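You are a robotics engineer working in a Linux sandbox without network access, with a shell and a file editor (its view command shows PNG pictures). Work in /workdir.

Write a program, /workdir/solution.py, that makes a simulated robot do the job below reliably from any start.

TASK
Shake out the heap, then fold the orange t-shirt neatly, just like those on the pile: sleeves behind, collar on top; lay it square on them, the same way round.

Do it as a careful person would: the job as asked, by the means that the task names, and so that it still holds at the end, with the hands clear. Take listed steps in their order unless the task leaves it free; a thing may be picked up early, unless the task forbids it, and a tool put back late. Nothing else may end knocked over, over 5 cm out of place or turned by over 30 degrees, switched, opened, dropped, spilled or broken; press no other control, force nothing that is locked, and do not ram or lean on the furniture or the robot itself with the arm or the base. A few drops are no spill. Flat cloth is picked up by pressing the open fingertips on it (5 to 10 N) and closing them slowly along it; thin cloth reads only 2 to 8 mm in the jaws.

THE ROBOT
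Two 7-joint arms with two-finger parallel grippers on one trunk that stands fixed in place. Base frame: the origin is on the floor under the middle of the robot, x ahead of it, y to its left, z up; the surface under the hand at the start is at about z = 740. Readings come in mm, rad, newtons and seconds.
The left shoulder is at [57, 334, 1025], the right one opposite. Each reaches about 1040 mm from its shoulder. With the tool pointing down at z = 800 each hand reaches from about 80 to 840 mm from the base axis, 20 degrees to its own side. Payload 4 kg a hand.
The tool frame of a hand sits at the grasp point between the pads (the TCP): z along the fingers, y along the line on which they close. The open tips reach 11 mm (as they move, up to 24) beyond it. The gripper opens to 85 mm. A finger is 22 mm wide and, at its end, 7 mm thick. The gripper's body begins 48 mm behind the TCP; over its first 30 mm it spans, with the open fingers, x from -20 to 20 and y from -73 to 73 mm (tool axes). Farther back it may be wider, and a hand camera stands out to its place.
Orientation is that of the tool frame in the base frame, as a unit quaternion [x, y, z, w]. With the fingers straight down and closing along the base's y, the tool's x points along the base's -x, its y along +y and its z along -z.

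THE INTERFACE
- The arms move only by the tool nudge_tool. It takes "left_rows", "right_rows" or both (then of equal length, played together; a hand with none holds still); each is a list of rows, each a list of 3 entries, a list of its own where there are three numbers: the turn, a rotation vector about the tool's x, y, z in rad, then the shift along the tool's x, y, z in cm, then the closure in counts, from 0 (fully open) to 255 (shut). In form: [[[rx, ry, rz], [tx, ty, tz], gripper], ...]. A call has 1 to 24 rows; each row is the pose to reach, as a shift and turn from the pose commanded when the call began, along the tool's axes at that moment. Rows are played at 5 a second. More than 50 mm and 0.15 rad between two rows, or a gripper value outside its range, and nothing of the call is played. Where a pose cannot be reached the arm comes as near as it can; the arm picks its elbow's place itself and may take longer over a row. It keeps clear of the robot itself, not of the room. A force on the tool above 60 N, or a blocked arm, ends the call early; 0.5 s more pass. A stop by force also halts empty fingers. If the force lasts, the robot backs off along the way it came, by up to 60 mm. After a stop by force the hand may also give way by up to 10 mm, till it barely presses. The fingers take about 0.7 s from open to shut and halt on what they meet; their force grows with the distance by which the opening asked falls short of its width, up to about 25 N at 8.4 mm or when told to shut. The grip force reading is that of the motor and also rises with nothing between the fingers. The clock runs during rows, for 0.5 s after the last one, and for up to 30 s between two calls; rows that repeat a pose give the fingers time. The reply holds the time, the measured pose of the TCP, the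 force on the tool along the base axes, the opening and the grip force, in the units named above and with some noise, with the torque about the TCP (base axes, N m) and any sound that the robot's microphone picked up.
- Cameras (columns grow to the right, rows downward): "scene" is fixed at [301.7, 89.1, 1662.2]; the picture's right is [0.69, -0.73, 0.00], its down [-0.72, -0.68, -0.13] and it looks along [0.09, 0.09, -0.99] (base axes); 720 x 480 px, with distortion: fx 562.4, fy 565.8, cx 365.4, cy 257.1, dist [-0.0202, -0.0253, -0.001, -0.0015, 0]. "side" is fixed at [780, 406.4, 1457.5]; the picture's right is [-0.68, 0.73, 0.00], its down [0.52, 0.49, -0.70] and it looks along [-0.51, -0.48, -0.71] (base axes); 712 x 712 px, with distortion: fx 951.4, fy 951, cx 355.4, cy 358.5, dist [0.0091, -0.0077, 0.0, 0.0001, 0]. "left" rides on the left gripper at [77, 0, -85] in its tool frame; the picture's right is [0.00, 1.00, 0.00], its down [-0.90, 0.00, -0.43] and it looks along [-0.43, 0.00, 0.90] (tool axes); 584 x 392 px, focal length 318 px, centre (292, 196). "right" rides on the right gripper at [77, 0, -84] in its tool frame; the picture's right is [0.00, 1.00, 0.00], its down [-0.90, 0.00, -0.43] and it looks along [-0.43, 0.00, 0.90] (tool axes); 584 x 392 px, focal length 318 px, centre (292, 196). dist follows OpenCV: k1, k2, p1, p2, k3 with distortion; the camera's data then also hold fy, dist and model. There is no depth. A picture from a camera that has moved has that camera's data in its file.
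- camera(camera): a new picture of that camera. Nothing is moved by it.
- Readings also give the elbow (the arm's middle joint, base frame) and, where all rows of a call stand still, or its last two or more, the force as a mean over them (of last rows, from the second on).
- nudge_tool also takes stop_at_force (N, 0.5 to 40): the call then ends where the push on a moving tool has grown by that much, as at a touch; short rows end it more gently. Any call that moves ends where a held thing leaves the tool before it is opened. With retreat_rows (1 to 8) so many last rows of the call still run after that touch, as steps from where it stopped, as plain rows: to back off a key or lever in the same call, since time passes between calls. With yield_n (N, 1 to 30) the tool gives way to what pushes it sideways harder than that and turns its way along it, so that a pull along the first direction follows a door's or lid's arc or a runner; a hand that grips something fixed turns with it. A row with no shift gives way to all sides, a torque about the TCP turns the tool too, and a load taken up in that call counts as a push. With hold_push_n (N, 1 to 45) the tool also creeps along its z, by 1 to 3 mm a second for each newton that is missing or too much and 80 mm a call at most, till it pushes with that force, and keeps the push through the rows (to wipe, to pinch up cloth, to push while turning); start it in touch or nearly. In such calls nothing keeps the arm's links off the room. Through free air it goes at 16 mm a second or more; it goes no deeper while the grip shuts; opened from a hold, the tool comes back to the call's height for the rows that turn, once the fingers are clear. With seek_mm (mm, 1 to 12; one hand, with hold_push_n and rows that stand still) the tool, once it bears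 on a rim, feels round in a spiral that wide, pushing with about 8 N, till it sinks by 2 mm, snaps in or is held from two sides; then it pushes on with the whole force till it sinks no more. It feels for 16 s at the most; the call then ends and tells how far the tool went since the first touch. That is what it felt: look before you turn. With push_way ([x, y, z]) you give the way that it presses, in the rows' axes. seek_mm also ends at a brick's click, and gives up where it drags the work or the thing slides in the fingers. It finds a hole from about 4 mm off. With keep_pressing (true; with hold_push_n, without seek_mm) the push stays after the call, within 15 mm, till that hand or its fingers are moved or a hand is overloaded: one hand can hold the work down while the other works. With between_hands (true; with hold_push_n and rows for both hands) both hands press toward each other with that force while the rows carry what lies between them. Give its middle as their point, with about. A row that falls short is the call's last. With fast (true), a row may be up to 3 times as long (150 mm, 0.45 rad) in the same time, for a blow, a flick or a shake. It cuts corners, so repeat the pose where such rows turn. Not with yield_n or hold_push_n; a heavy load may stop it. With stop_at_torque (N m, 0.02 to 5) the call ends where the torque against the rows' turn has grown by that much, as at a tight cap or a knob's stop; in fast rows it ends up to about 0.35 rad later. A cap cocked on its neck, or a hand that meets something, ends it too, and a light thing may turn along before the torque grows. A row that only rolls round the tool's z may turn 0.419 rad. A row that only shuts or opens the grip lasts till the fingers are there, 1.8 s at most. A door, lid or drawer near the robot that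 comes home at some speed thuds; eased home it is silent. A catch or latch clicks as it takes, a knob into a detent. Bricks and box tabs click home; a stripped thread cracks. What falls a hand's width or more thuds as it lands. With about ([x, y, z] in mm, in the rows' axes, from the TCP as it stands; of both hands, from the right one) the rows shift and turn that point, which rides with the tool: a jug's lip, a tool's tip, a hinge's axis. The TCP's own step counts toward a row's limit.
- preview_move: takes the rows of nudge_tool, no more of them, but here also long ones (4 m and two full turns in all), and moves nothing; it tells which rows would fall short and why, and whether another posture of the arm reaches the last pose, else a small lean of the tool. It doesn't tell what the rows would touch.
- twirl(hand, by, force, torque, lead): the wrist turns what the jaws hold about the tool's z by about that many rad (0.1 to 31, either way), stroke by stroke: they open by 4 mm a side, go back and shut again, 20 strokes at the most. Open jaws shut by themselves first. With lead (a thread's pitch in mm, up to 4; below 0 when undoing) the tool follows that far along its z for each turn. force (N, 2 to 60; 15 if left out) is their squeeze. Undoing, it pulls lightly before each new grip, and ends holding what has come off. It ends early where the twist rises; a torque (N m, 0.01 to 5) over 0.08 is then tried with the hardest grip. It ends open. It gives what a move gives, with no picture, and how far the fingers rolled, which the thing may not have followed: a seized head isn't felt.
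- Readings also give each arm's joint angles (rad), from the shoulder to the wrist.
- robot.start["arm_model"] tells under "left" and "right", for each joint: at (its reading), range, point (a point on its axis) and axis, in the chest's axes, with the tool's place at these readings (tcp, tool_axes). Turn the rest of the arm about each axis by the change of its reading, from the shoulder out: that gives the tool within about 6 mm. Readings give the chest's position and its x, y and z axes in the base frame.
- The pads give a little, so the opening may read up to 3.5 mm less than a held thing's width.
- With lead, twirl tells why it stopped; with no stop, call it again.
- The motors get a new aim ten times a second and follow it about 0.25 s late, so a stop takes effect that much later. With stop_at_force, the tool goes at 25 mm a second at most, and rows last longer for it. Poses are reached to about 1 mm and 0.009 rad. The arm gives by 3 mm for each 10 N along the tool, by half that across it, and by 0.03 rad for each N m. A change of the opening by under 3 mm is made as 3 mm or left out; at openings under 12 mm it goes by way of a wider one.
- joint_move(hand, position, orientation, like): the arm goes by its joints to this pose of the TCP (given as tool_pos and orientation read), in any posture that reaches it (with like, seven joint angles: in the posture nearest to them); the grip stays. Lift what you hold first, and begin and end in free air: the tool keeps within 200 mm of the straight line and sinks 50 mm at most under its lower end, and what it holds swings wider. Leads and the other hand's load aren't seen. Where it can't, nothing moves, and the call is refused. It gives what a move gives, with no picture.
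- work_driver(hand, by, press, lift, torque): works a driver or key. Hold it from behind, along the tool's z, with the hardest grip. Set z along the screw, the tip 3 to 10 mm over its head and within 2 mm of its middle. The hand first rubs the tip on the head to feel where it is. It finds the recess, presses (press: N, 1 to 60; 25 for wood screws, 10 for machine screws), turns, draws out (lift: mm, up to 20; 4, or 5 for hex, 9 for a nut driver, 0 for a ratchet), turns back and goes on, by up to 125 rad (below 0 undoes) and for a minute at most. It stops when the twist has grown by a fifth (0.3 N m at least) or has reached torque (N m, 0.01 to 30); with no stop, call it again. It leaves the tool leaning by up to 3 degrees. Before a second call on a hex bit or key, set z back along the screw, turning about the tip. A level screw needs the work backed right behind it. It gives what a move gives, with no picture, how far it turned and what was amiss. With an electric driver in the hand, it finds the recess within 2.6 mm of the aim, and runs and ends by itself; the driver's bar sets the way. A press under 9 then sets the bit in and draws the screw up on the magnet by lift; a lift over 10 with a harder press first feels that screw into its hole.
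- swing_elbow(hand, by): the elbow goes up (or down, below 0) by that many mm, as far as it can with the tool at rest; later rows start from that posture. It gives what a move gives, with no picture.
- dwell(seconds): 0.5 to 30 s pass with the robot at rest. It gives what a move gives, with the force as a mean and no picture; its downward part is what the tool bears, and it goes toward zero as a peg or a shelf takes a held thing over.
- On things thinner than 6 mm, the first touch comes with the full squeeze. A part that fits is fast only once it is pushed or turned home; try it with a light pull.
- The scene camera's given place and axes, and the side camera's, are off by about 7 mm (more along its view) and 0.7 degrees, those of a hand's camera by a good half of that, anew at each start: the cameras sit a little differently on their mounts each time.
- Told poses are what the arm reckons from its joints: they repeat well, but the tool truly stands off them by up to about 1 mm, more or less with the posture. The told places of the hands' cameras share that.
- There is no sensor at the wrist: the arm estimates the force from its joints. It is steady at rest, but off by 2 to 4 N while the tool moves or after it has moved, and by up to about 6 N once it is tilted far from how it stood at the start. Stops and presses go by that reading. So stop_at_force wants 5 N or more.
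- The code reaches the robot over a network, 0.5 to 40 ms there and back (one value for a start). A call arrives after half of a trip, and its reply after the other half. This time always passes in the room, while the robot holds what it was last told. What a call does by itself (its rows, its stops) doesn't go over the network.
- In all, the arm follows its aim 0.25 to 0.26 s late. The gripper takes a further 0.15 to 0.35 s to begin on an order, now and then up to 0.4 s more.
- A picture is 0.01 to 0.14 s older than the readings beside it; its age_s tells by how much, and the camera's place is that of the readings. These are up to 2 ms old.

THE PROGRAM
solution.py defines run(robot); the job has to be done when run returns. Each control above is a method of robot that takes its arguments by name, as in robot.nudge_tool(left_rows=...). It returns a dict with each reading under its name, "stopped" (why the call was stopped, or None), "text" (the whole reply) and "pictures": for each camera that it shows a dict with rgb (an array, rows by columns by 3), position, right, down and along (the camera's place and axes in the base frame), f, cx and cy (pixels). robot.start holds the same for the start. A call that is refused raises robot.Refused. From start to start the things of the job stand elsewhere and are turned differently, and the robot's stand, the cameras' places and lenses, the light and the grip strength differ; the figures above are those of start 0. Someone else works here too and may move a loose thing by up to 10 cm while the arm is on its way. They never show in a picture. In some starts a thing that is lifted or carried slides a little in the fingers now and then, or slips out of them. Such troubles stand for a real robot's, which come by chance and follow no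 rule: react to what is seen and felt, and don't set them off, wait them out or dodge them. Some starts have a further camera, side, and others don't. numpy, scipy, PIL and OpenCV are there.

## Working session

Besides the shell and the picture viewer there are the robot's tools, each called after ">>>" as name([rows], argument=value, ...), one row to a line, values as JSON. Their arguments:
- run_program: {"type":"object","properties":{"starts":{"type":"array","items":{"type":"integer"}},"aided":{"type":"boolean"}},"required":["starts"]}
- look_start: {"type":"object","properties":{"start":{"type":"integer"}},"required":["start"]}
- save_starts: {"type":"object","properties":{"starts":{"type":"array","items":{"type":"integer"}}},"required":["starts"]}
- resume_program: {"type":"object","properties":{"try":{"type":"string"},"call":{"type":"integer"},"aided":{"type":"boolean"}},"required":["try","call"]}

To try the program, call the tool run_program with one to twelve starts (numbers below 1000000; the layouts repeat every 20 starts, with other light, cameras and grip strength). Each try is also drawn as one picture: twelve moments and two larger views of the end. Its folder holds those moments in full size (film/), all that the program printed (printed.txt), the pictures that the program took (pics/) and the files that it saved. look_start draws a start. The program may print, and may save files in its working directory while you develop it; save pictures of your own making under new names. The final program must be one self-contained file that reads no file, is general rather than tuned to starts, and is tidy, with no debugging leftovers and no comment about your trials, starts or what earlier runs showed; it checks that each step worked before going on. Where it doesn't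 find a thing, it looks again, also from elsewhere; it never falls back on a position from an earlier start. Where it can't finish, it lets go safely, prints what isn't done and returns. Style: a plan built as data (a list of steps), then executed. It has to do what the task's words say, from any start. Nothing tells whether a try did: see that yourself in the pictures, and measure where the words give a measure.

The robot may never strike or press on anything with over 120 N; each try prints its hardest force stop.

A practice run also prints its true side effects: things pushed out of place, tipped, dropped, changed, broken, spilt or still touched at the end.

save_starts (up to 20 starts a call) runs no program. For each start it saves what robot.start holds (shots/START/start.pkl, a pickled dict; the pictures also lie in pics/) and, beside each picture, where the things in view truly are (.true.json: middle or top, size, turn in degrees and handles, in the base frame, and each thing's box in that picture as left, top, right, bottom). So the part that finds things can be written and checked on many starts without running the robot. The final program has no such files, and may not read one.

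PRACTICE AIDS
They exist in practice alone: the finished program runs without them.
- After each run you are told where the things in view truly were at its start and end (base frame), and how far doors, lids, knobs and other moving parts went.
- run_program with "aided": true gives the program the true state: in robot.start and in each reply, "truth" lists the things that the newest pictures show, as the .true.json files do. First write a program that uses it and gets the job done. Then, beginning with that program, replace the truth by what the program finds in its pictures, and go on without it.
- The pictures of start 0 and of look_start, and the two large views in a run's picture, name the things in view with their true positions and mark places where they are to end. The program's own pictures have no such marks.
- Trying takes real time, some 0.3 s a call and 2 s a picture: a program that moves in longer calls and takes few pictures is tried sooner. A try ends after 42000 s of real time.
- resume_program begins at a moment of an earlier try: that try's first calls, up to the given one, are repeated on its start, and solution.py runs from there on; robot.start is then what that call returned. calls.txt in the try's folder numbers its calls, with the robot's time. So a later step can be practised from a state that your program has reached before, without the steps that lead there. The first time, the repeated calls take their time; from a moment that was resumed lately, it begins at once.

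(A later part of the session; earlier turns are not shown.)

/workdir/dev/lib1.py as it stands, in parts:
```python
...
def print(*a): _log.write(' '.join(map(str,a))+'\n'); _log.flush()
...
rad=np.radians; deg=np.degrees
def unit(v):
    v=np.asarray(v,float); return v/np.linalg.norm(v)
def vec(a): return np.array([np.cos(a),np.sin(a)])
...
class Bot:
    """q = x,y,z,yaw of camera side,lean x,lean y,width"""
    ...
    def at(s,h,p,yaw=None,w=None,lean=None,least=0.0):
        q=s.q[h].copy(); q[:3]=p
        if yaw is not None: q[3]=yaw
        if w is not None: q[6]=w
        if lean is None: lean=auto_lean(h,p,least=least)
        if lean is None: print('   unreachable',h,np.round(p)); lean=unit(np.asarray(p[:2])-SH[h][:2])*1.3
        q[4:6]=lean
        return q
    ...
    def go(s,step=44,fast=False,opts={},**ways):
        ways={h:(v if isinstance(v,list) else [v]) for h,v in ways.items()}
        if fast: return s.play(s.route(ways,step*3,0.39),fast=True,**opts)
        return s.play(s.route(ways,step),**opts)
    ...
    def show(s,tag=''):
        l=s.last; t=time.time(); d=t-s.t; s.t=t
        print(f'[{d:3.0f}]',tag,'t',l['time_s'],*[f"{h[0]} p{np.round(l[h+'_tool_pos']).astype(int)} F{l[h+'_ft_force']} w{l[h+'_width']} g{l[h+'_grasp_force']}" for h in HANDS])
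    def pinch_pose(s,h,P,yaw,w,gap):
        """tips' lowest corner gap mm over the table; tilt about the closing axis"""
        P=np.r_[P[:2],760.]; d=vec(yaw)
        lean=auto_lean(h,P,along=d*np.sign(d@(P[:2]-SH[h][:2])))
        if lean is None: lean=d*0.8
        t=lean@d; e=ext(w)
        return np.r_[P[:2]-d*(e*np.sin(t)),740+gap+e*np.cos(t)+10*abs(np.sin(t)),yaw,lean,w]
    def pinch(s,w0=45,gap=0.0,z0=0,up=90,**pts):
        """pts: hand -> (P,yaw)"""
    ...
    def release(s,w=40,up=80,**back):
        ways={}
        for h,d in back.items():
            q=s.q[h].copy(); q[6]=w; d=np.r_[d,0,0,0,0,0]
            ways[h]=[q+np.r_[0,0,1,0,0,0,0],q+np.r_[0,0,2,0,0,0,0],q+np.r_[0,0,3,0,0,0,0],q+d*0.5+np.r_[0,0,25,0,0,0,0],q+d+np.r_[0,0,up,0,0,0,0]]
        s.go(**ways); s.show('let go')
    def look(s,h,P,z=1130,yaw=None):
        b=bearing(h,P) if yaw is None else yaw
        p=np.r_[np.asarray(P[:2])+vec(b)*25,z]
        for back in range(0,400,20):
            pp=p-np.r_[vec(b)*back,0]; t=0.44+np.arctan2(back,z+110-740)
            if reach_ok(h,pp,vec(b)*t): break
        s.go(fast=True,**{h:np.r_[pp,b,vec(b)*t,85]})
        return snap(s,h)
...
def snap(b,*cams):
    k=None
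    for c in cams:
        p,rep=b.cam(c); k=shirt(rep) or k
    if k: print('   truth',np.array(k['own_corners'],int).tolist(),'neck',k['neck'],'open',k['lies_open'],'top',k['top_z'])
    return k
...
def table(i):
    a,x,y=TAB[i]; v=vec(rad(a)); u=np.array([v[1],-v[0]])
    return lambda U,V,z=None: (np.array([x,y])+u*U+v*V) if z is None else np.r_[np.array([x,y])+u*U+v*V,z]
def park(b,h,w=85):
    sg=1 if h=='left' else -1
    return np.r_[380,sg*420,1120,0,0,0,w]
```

```bash
cd /workdir; cat dev/util.py; cat dev/show.py; cat dev/top.py; cat dev/layouts.py; cat shots/0/pics/000_scene.true.json | head -c 4000
```

```text
import numpy as np, cv2, pickle, json, glob
def project(pic, P):
    P=np.asarray(P,float)
    d=P-np.asarray(pic['position'],float)
    x=d@np.asarray(pic['right']); y=d@np.asarray(pic['down']); z=d@np.asarray(pic['along'])
    zz=np.where(z>1,z,np.nan)
    x=x/zz; y=y/zz
    if 'dist' in pic:
        k1,k2,p1,p2,k3=pic['dist']
        r2=x*x+y*y
        r2=np.where(r2<1.2,r2,np.nan)
        g=1+k1*r2+k2*r2**2+k3*r2**3
        x,y=x*g+2*p1*x*y+p2*(r2+2*x*x), y*g+p1*(r2+2*y*y)+2*p2*x*y
    return np.stack([pic['f']*x+pic['cx'], pic.get('fy',pic['f'])*y+pic['cy']],-1)
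def topview(pic,x0,x1,y0,y1,z=740,res=2.0):
    xs=np.arange(x1,x0,-res); ys=np.arange(y1,y0,-res)
    X,Y=np.meshgrid(xs,ys,indexing='ij')
    uv=project(pic,np.stack([X,Y,np.full_like(X,z)],-1))
    uv=np.nan_to_num(uv,nan=-10).astype(np.float32)
    return cv2.remap(pic['rgb'],uv[...,0],uv[...,1],cv2.INTER_LINEAR)
def loadpic(path):
    path=path[:-4] if path.endswith('.png') else path
    p=json.load(open(path+'.json'))
    p['rgb']=cv2.imread(path+'.png')[:,:,::-1].copy()
    return p
def save(path,rgb): cv2.imwrite(path,np.ascontiguousarray(rgb[:,:,::-1]))
def tile(ims,cols,size=None):
    if size: ims=[cv2.resize(i,size,interpolation=cv2.INTER_AREA) for i in ims]
    ims=list(ims)
    while len(ims)%cols: ims.append(np.zeros_like(ims[0]))
    return np.vstack([np.hstack(ims[r:r+cols]) for r in range(0,len(ims),cols)])
import sys; sys.path.insert(0,'/workdir/dev')
from util import *
import os
d=sys.argv[1] if os.path.isdir(sys.argv[1]) else sorted(glob.glob('/workdir/runs/*'),key=os.path.getmtime)[-1]
cols=int(sys.argv[2]) if len(sys.argv)>2 else 4
pat=sys.argv[3].split(',') if len(sys.argv)>3 else ['']
fs=[f for f in sorted(glob.glob(d+'/pics/*.png')) if '000_' not in f and any(p in os.path.basename(f) for p in pat)]
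W=min(1800//cols,720); H=W*3//4; ims=[]
for f in fs:
    im=cv2.imread(f)[:,:,::-1]; s=min(W/im.shape[1],H/im.shape[0]); im=cv2.resize(im,None,fx=s,fy=s,interpolation=cv2.INTER_AREA if s<1 else cv2.INTER_CUBIC)
    o=np.zeros((H,W,3),np.uint8); o[:min(H,im.shape[0]),:min(W,im.shape[1])]=im[:H,:W]
    cv2.putText(o,os.path.basename(f)[:-4],(3,16),0,0.55,(255,0,0),2); ims.append(o)
if ims: save('/workdir/view/a.png',tile(ims,cols))
print(d)
if os.path.exists(d+'/log.txt') and len(sys.argv)<5: print(open(d+'/log.txt').read())
import sys; sys.path.insert(0,'/workdir/dev')
from util import *
def gridtop(f,x0,x1,y0,y1,z=743,res=0.8,grid=50):
    t=np.ascontiguousarray(topview(loadpic(f),x0,x1,y0,y1,z,res))
    if grid:
        o=t.copy()
        for x in range(int(np.ceil(x0/grid))*grid,int(x1),grid): r=int((x1-x)/res); cv2.line(o,(0,r),(t.shape[1],r),(0,0,255),1); cv2.putText(t,str(x),(0,r),0,0.4,(255,0,0),1)
        for y in range(int(np.ceil(y0/grid))*grid,int(y1),grid): c=int((y1-y)/res); cv2.line(o,(c,0),(c,t.shape[0]),(0,0,255),1); cv2.putText(t,str(y),(c,10),0,0.4,(255,0,0),1)
        t=cv2.addWeighted(t,0.75,o,0.25,0)
    return t
if __name__=='__main__':
    a=sys.argv; box=[float(v) for v in a[1].split(',')]
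    save('/workdir/view/a.png',np.hstack([gridtop(f,*box) for f in a[2:]]))
import sys; sys.path.insert(0,'/workdir/dev')
from util import *
def things(i):
    T={}
    for f in glob.glob(f'/workdir/shots/{i}/pics/*.true.json'):
        for t in json.load(open(f))['things']: T[t['name']]=t
    return T
if __name__=='__main__':
  for i in range(20):
    T=things(i)
    sb=T.get('squeezer board'); lf=T.get('citrus squeezer leaflet')
    if not sb: print(i,'none',list(T)); continue
    a=np.radians(sb['yaw']); u=np.array([np.cos(a),np.sin(a)]); v=np.array([-u[1],u[0]])
    o=np.array(sb['centre'][:2])+u*160-v*315
    f=lambda p: np.round([(np.array(p[:2])-o)@u,(np.array(p[:2])-o)@v]).astype(int)
    s=T['small orange t-shirt']; pl=T.get('folded teal t-shirt')
    d=np.array(s['own_corners'][3])-s['own_corners'][2]
    print(i,'yaw',sb['yaw']+90,'corner',o.round(),'L',f([57,334]),'R',f([57,-334]),'heap',f(s['centre']),round(np.degrees(np.arctan2(d[:2]@v,d[:2]@u))),'pile',(f(pl['centre']),pl['yaw']-sb['yaw']) if pl else None,'leaf',f(lf['centre']) if lf else None)
{"time_s": 0.0, "things": [{"name": "small orange t-shirt", "centre": [448.0, 87.0, 772.0], "corners": [[353.0, 140.0, 742.0], [510.0, -18.0, 743.0], [544.0, 28.0, 744.0], [411.0, 209.0, 748.0]], "top_z": 851.0, "own_corners": [[527.0, 85.0, 741.0], [454.0, 83.0, 741.0], [408.0, 190.0, 741.0], [496.0, 6.0, 741.0]], "lies_open": 0.2, "neck": [366.0, 118.0, 745.0], "box": [366, 221, 508, 326]}, {"name": "squeezer cover", "centre": [641.0, 326.0, 785.0], "size": [79.0, 79.0, 66.0], "yaw": -87.0, "tilt": 0, "foot_top_z": [752.0, 818.0], "box": [393, 65, 438, 120]}, {"name": "pip ring", "centre": [538.0, 324.0, 759.0], "size": [58.0, 58.0, 14.0], "yaw": -87.0, "tilt": 0, "foot_top_z": [752.0, 766.0], "box": [356, 120, 389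, 155]}, {"name": "squeezer cone", "centre": [451.0, 319.0, 773.0], "size": [47.0, 47.0, 42.0], "yaw": -87.0, "tilt": 0, "foot_top_z": [752.0, 794.0], "box": [324, 162, 353, 190]}, {"name": "squeezer beaker", "centre": [490.0, 425.0, 787.0], "size": [80.0, 80.0, 70.0], "yaw": -87.0, "tilt": 0, "foot_top_z": [752.0, 822.0], "box": [282, 81, 334, 141]}, {"name": "squeezer board", "centre": [553.0, 381.0, 746.0], "size": [210.0, 290.0, 12.0], "yaw": -87.0, "tilt": 0, "foot_top_z": [740.0, 752.0], "box": [255, 46, 454, 213]}, {"name": "squeezer strainer", "centre": [615.0, 438.0, 765.0], "size": [88.0, 88.0, 27.0], "yaw": -87.0, "tilt": 0, "foot_top_z": [752.0, 779.0], "box": [331, 60, 378, 88]}, {"name": "folded teal t-shirt", "centre": [461.0, -328.0, 783.0], "size": [189.0, 229.0, 21.0], "yaw": -82.0, "tilt": 0, "foot_top_z": [773.0, 794.0], "box": [559, 371, 718, 517]}, {"name": "folded blue t-shirt", "centre": [472.0, -320.0, 762.0], "size": [189.0, 229.0, 21.0], "yaw": -85.0, "tilt": 0, "foot_top_z": [750.0, 774.0], "box": [553, 367, 622, 472]}, {"name": "linen board", "centre": [465.0, -322.0, 746.0], "size": [230.0, 260.0, 12.0], "yaw": -84.0, "tilt": 0, "foot_top_z": [740.0, 752.0], "box": [524, 347, 726, 517]}, {"name": "citrus squeezer leaflet", "centre": [890.0, 505.0, 873.0], "size": [420.0, 193.0, 265.0], "yaw": -87.0, "tilt": 0, "foot_top_z": [740.0, 1005.0], "box": [422, -5, 539, 50]}]}
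```

View /workdir/start0/pics/000_side.png

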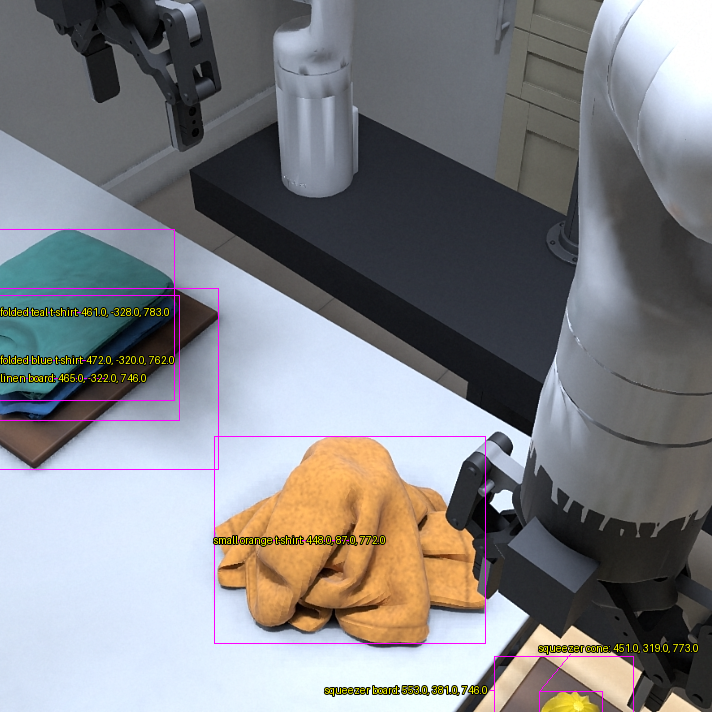

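View /workdir/start0/pics/000_scene.png

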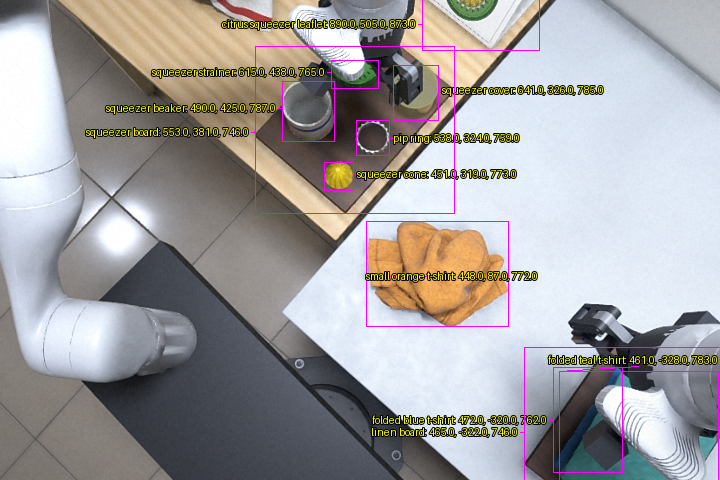

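```bash
cd /workdir; ls runs/006_start0 runs/006_start0/pics; cat runs/006_start0/calls.txt | cut -c1-150 | tail -30; python dev/show.py runs/006_start0 3 "" x
```

```text
runs/006_start0:
calls.txt
film
film.png
log.txt
pics
printed.txt
solution.py

runs/006_start0/pics:
027_scene.json
027_scene.png
028_right.json
028_right.png
035_side.json
035_side.png
039_side.json
039_side.png
041_side.json
041_side.png
048_right.json
048_right.png
049_side.json
049_side.png
10 13.5 s camera
11 13.6 s camera
12 16.5 s nudge_tool
13 16.5 s camera
14 16.5 s camera
15 20.5 s nudge_tool
16 20.5 s camera
17 22.4 s nudge_tool
18 24.6 s nudge_tool
19 26.8 s nudge_tool
20 26.8 s camera
21 26.9 s camera
22 26.9 s camera
23 26.9 s camera
24 29.0 s nudge_tool
25 31.2 s nudge_tool
26 32.5 s nudge_tool
27 33.6 s nudge_tool
28 37.5 s nudge_tool
29 37.5 s camera
30 44.1 s nudge_tool
31 44.1 s camera
32 46.3 s nudge_tool
33 46.3 s camera
34 51.0 s nudge_tool
35 52.7 s nudge_tool
36 54.4 s nudge_tool
37 56.5 s nudge_tool
38 56.5 s camera
39 56.5 s camera
runs/006_start0
```

View /workdir/view/a.png

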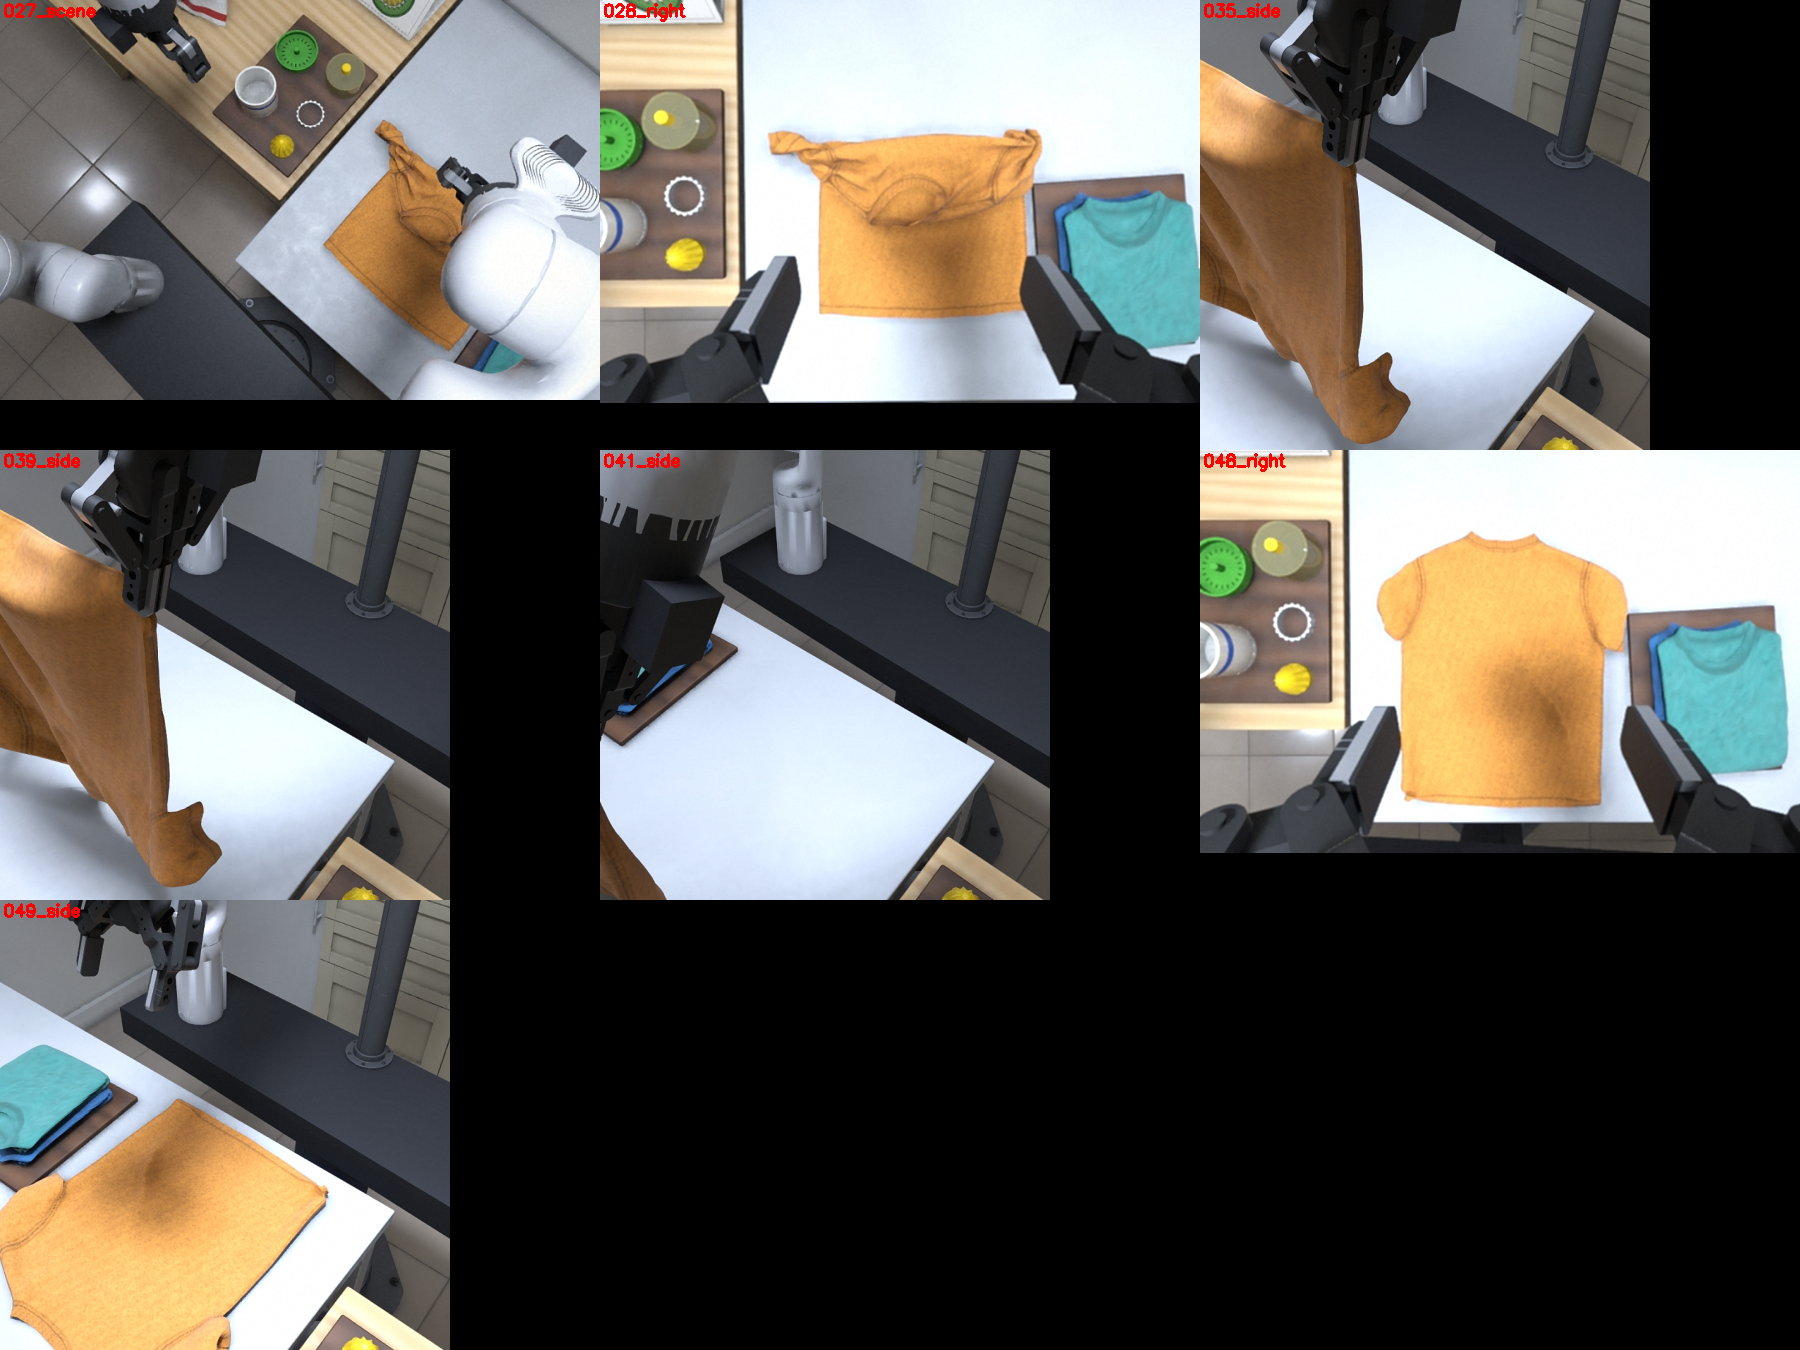

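```bash
cd /workdir; python dev/top.py 220,740,-480,260,743,0.6 runs/006_start0/pics/048_right.png; cat runs/006_start0/log.txt
```

```text
   truth [[387, -194, 749], [367, 123, 743], [628, 200, 750], [634, -186, 741]] neck [508.0, 3.0, 761.0] open 0.61 top 780.0
[ 13] pressed t 32.5 l p[378 111 764] F[0.6, 0.0, 5.7] w40.7 g0.7 r p[ 396 -182  764] F[0.1, -0.1, 7.3] w40.5 g0.8
[ 15] pinched t 33.6 l p[378 111 766] F[1.4, -0.2, 6.4] w2.9 g24.1 r p[ 397 -181  766] F[0.0, 0.5, 5.9] w3.5 g24.9
[ 44] lifted t 37.5 l p[ 581  152 1227] F[1.3, -0.5, 0.8] w2.4 g25.0 r p[ 596 -136 1226] F[-0.2, 2.4, -0.6] w3.5 g25.2
   truth [[601, -146, 1207], [584, 156, 1207], [575, 181, 879], [583, -163, 877]] neck [593.0, 14.0, 804.0] open 0.15 top 1220.0
[ 58] shaken t 44.1 l p[ 580  152 1227] F[1.3, 0.1, 0.9] w2.4 g24.9 r p[ 595 -136 1226] F[-2.1, 0.6, -1.4] w3.5 g24.4
   truth [[600, -146, 1207], [584, 156, 1207], [567, 188, 880], [585, -164, 877]] neck [576.0, 13.0, 804.0] open 0.15 top 1220.0
[ 22] out t 46.3 l p[ 720  158 1200] F[1.7, 0.0, -0.4] w2.4 g25.1 r p[ 735 -128 1201] F[-1.0, 1.8, -0.2] w3.5 g24.7
   truth [[745, -137, 1183], [729, 161, 1181], [715, 186, 848], [737, -157, 855]] neck [728.0, 7.0, 778.0] open 0.15 top 1196.0
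[ 43] laid t 51.0 l p[280 136 778] F[1.6, 0.2, -0.1] w2.4 g25.0 r p[ 297 -152  777] F[-0.8, -0.1, 0.5] w3.5 g24.6
[ 11] let go t 52.7 l p[260 136 859] F[-0.3, 0.6, 1.5] w40.5 g0.1 r p[ 277 -152  858] F[-1.3, -0.8, -0.4] w40.5 g0.0
   truth [[275, -168, 746], [272, 142, 757], [568, 171, 748], [580, -158, 741]] neck [688.0, 10.0, 742.0] open 0.91 top 772.0
   truth [[275, -168, 746], [272, 142, 757], [568, 171, 748], [580, -158, 741]] neck [688.0, 10.0, 742.0] open 0.91 top 772.0
[  8] end t 56.5 l p[ 381  419 1120] F[2.7, 1.1, 0.8] w84.7 g0.1 r p[ 484   -3 1150] F[-0.1, 0.6, -1.0] w85.1 g0.1
```

View /workdir/view/a.png

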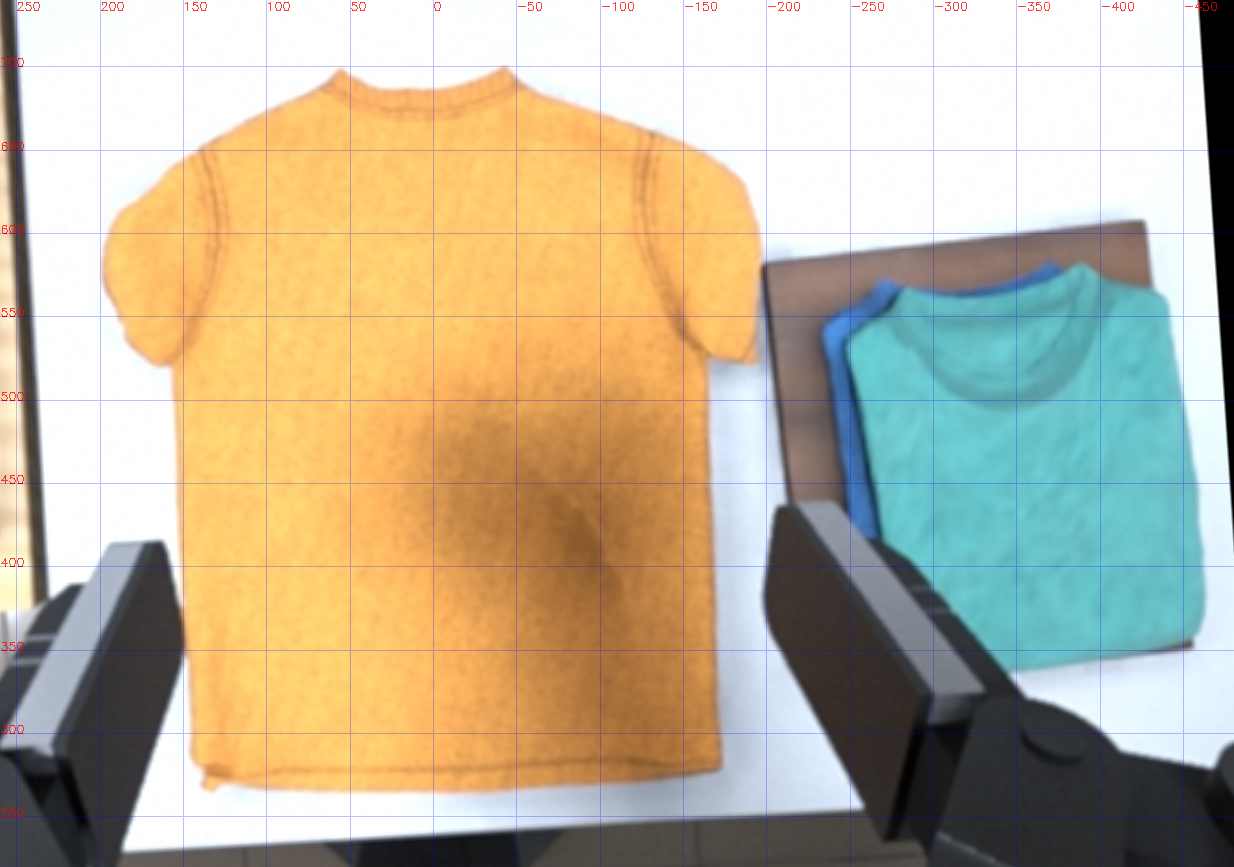

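```bash
cd /workdir; cat > dev/e6.py <<'EOF'
def fold(b,pts,w0=36,lift=0.85,end=8,n=8,sweep=25,look=()):
    """pts: hand -> (P,Q,yaw); P pinch middle, Q where the tips go"""
    b.pinch(w0=w0,**{h:(P,yaw) for h,(P,Q,yaw) in pts.items()})
    snap(b,*look)
    ways={h:[] for h in pts}
    for h,(P,Q,yaw) in pts.items():
        r=np.linalg.norm(Q-P)/2
        for t in np.linspace(0,1,n+1)[1:]:
            f=(1-np.cos(np.pi*t))/2
            f=0.5*f+0.5*t
            ways[h].append(b.pinch_pose(h,P+(Q-P)*f,yaw,0,2+end*t+lift*r*np.sin(np.pi*t)))
    b.go(**ways); b.show('folded'); snap(b,*look)
    b.release(w=30,up=90,**{h:unit(Q-P)*sweep*2 for h,(P,Q,yaw) in pts.items()})
def run(robot):
    b=Bot(robot); T=table(0)
    O=np.array([270.,-14]); al=rad(2.9); a=vec(al); s=vec(al+np.pi/2)
    S=lambda A,B: O+a*A+s*B
    f=92
    # left side: right hand at the hem, left hand at the sleeve
    b.go(fast=True,left=b.at('left',np.r_[S(330,200),950],al),right=b.at('right',np.r_[S(20,50),950],al))
    fold(b,{'left':(S(330,168),S(330,2*f-150+4),al),'right':(S(20,148),S(20,2*f-130+4),al)},look=('side','left','right'))
    b.go(fast=True,left=park(b,'left'))
    b.look('right',T(220,220),yaw=rad(3),z=1100); snap(b,'side')
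    b.go(fast=True,left=b.at('left',np.r_[S(20,-50),950],al),right=b.at('right',np.r_[S(330,-200),950],al))
    fold(b,{'right':(S(335,-180),S(335,-(2*f-162+4)),al),'left':(S(20,-148),S(20,-(2*f-130+4)),al)},look=('side',))
    b.go(fast=True,left=park(b,'left'))
    b.look('right',T(220,220),yaw=rad(3),z=1100); snap(b,'side'); b.show('end')
EOF
cat dev/lib1.py dev/e6.py > solution.py
```

```text
(no output)
```

>>> resume_program(try="006_start0", call=39, aided=true)

```text
start 0: the program crashed; ended at 78 s after 20 calls; force stops 0; side effects: none; picture: runs/007_start0/film.png
truly, at the start (base frame, mm): small orange t-shirt middle [448.0, 87.0, 772.0], its own corners (two of the hem, then the upper outer ends) [[527.0, 85.0, 741.0], [454.0, 83.0, 741.0], [408.0, 190.0, 741.0], [496.0, 6.0, 741.0]], the middle of its top edge [366.0, 118.0, 745.0], 20% lying open; squeezer cover middle [641.0, 326.0, 785.0], turned -87.0 degrees; pip ring middle [538.0, 324.0, 759.0], turned -87.0 degrees; squeezer cone middle [451.0, 319.0, 773.0], turned -87.0 degrees; squeezer beaker middle [490.0, 425.0, 787.0], turned -87.0 degrees; squeezer board middle [553.0, 381.0, 746.0], turned -87.0 degrees; squeezer strainer middle [615.0, 438.0, 765.0], turned -87.0 degrees; folded teal t-shirt middle [461.0, -328.0, 783.0], turned -82.0 degrees; folded blue t-shirt middle [472.0, -320.0, 762.0], turned -85.0 degrees; linen board middle [465.0, -322.0, 746.0], turned -84.0 degrees; citrus squeezer leaflet middle [890.0, 505.0, 873.0], turned -87.0 degrees
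truly, at the end (base frame, mm): small orange t-shirt middle [489.0, -15.0, 746.0], its own corners (two of the hem, then the upper outer ends) [[269.0, -153.0, 747.0], [267.0, 32.0, 757.0], [566.0, 52.0, 757.0], [572.0, -154.0, 741.0]], the middle of its top edge [686.0, 19.0, 742.0], 72% lying open; folded teal t-shirt middle [461.0, -328.0, 783.0], turned -82.0 degrees; folded blue t-shirt middle [472.0, -320.0, 762.0], turned -85.0 degrees; linen board middle [465.0, -322.0, 746.0], turned -84.0 degrees; squeezer cone middle [451.0, 319.0, 773.0], turned -87.0 degrees
Traceback (most recent call last):
  File "solution.py", line 165, in run
    fold(b,{'right':(S(335,-180),S(335,-(2*f-162+4)),al),'left':(S(20,-148),S(20,-(2*f-130+4)),al)},look=('side',))
    ~~~~^^^^^^^^^^^^^^^^^^^^^^^^^^^^^^^^^^^^^^^^^^^^^^^^^^^^^^^^^^^^^^^^^^^^^^^^^^^^^^^^^^^^^^^^^^^^^^^^^^^^^^^^^^^
  File "solution.py", line 143, in fold
    b.pinch(w0=w0,**{h:(P,yaw) for h,(P,Q,yaw) in pts.items()})
    ~~~~~~~^^^^^^^^^^^^^^^^^^^^^^^^^^^^^^^^^^^^^^^^^^^^^^^^^^^^
  File "solution.py", line 106, in pinch
    s.play({h:[pp(h,0,gap+1.5),pp(h,0,gap+1.8),pp(h,0,gap+2.1)] for h in pts}); s.show('pinched')
    ~~~~~~^^^^^^^^^^^^^^^^^^^^^^^^^^^^^^^^^^^^^^^^^^^^^^^^^^^^^^^^^^^^^^^^^^^^
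  File "solution.py", line 63, in play
    rep=s.keep(s.r.nudge_tool(**{h+'_rows':s.rows(h,p) for h,p in part.items()},**kw))
               ~~~~~~~~~~~~~~^^^^^^^^^^^^^^^^^^^^^^^^^^^^^^^^^^^^^^^^^^^^^^^^^^^^^^^^
Refused: row 1 steps farther than a row can; nothing moved
```

```bash
cd /workdir; python dev/show.py runs/007_start0 3
```

```text
runs/007_start0
[ 10] pressed t 62.1 l p[592 170 767] F[-0.8, 0.5, 7.9] w36.7 g0.7 r p[283 134 765] F[-0.9, -0.2, 6.2] w36.7 g1.2
[ 18] pinched t 64.0 l p[593 170 768] F[-0.4, 2.1, 9.7] w5.3 g13.7 r p[283 135 766] F[-1.6, -1.0, 4.9] w2.4 g24.6
   truth [[266, -153, 747], [266, 135, 755], [565, 169, 749], [572, -154, 741]] neck [684.0, 18.0, 742.0] open 0.9 top 769.0
[ 25] folded t 66.1 l p[597  40 772] F[-0.1, 2.1, 6.9] w4.4 g24.9 r p[286  44 772] F[-0.8, 0.3, 0.5] w2.4 g24.8
   truth [[266, -153, 747], [268, 44, 761], [569, 36, 750], [572, -154, 741]] neck [689.0, 12.0, 742.0] open 0.72 top 771.0
[ 19] let go t 68.1 l p[598  -9 859] F[2.3, 0.1, 1.5] w29.7 g0.1 r p[289  -6 862] F[-1.9, 0.1, -0.5] w30.4 g0.1
   truth [[269, -153, 747], [267, 32, 757], [566, 52, 757], [572, -154, 741]] neck [686.0, 19.0, 742.0] open 0.72 top 775.0
   truth [[269, -153, 747], [267, 32, 757], [566, 52, 757], [572, -154, 741]] neck [686.0, 19.0, 742.0] open 0.72 top 775.0
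   short left 25 [ 3.6  23.12  9.5  -0.   -0.   -0.    0.  ] [0.572, 0.468, -0.625, 1.644, 0.291, 1.127, -1.319]
   short right 50 [-1.480e+00 -1.078e+01  4.860e+01  0.000e+00  1.000e-02  0.000e+00
  0.000e+00] [0.654, 0.833, 0.819, 1.276, -0.6, 1.274, 0.216]
   short left 161 [ -2.26 120.2  106.8   -0.    -0.    -0.     0.  ] [0.576, 0.468, -0.625, 1.642, 0.291, 1.127, -1.321]
   short right 114 [-1.280e+00 -8.580e+00  1.132e+02  0.000e+00  1.000e-02  0.000e+00
  0.000e+00] [0.627, 0.843, 0.738, 1.306, -0.569, 1.201, 0.195]
   short left 228 [ -2.16 118.9  194.6   -0.    -0.    -0.     0.  ] [0.579, 0.473, -0.623, 1.642, 0.295, 1.124, -1.325]
[ 11] pressed t 77.9 l p[295 -42 957] F[0.3, -0.1, 2.8] w36.1 g0.1 r p[ 612 -185  876] F[-1.2, 0.5, 0.4] w36.1 g0.0
```

View /workdir/view/a.png

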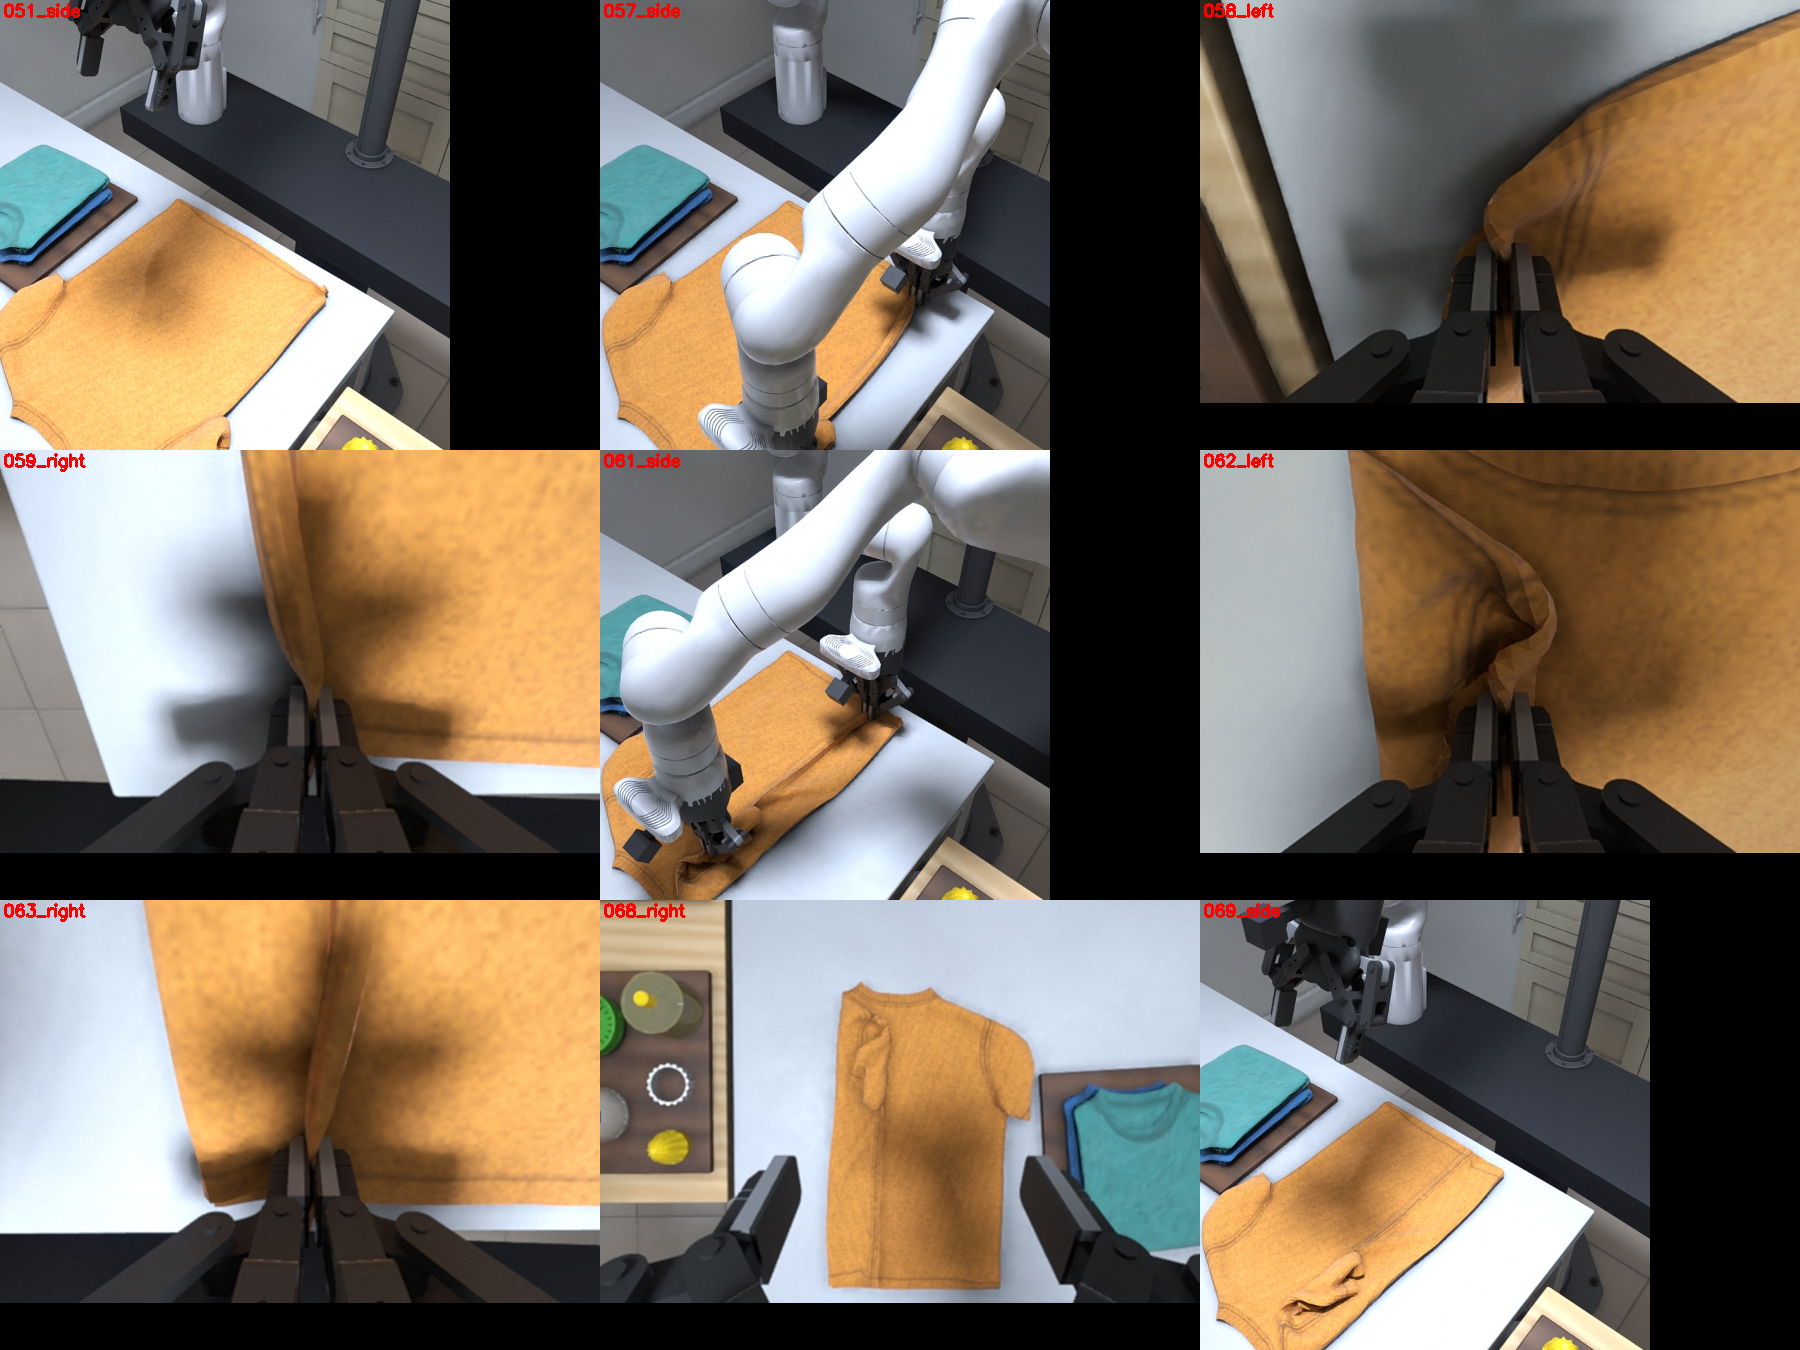

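```bash
cd /workdir; python dev/top.py 220,740,-300,260,745,0.6 runs/007_start0/pics/068_right.png; cat > dev/kin.py <<'EOF'
import numpy as np, pickle
from scipy.spatial.transform import Rotation as Rot
S=pickle.load(open('/workdir/shots/0/start.pkl','rb'))
def fk(h,q,S=S):
    m=S['arm_model'][h]; J=m['joints'] if 'joints' in m else None
    R=np.eye(3); t=np.zeros(3); pts=[]
    for j,a in zip(J,q):
        p=R@np.array(j['point'])+t; ax=R@np.array(j['axis']); pts.append(p)
        Q=Rot.from_rotvec(ax*(a-j['at'])).as_matrix(); R=Q@R; t=Q@(t-p)+p
    pts.append(R@np.array(m['tcp'])+t)
    return np.array(pts)+S['chest position']
if __name__=='__main__':
    print(S['arm_model']['left'])
    print(fk('left',[0.579, 0.473, -0.623, 1.642, 0.295, 1.124, -1.325]).round())
    print(fk('right',[0.654, 0.833, 0.819, 1.276, -0.6, 1.274, 0.216]).round())
EOF
python dev/kin.py; ls runs/007_start0/film
```

```text
{'at': [-0.66811, 0.85364, -1.49226, 1.40743, 0.85155, 1.61932, 2.41257], 'range': [[-3.05433, 3.05433], [-2.19911, 2.19911], [-3.05433, 3.05433], [0.03491, 2.53073], [-3.05433, 3.05433], [-2.04204, 2.04204], [-3.05433, 3.05433]], 'point': [[60.0, 330.0, -128.4], [56.7, 334.2, 0.0], [177.2, 437.5, 138.3], [298.7, 532.7, 281.3], [451.1, 391.2, 296.2], [530.0, 320.7, 301.4], [529.9, 320.5, 133.9]], 'axis': [[0.0, 0.0, -1.0], [-0.6195, 0.785, 0.0], [0.5917, 0.4669, 0.6572], [0.4657, 0.4675, -0.7514], [0.7456, -0.6647, 0.0486], [0.6654, 0.7465, 0.0], [0.0, -0.0001, -1.0]], 'slides': [False, False, False, False, False, False, False], 'tcp': [529.9, 320.5, -8.1], 'tool_axes': [[-1.0, -0.0009, 0.0], [-0.0009, 1.0, -0.0001], [0.0, -0.0001, -1.0]]}
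00_27s.png
01_33s.png
02_38s.png
03_38s.png
04_44s.png
05_51s.png
06_56s.png
07_62s.png
08_68s.png
09_68s.png
10_75s.png
11_78s.pngTraceback (most recent call last):
  File "/workdir/dev/kin.py", line 14, in <module>
    print(fk('left',[0.579, 0.473, -0.623, 1.642, 0.295, 1.124, -1.325]).round())
          ~~^^^^^^^^^^^^^^^^^^^^^^^^^^^^^^^^^^^^^^^^^^^^^^^^^^^^^^^^^^^^
  File "/workdir/dev/kin.py", line 7, in fk
    for j,a in zip(J,q):
               ~~~^^^^^
TypeError: 'NoneType' object is not iterable
```

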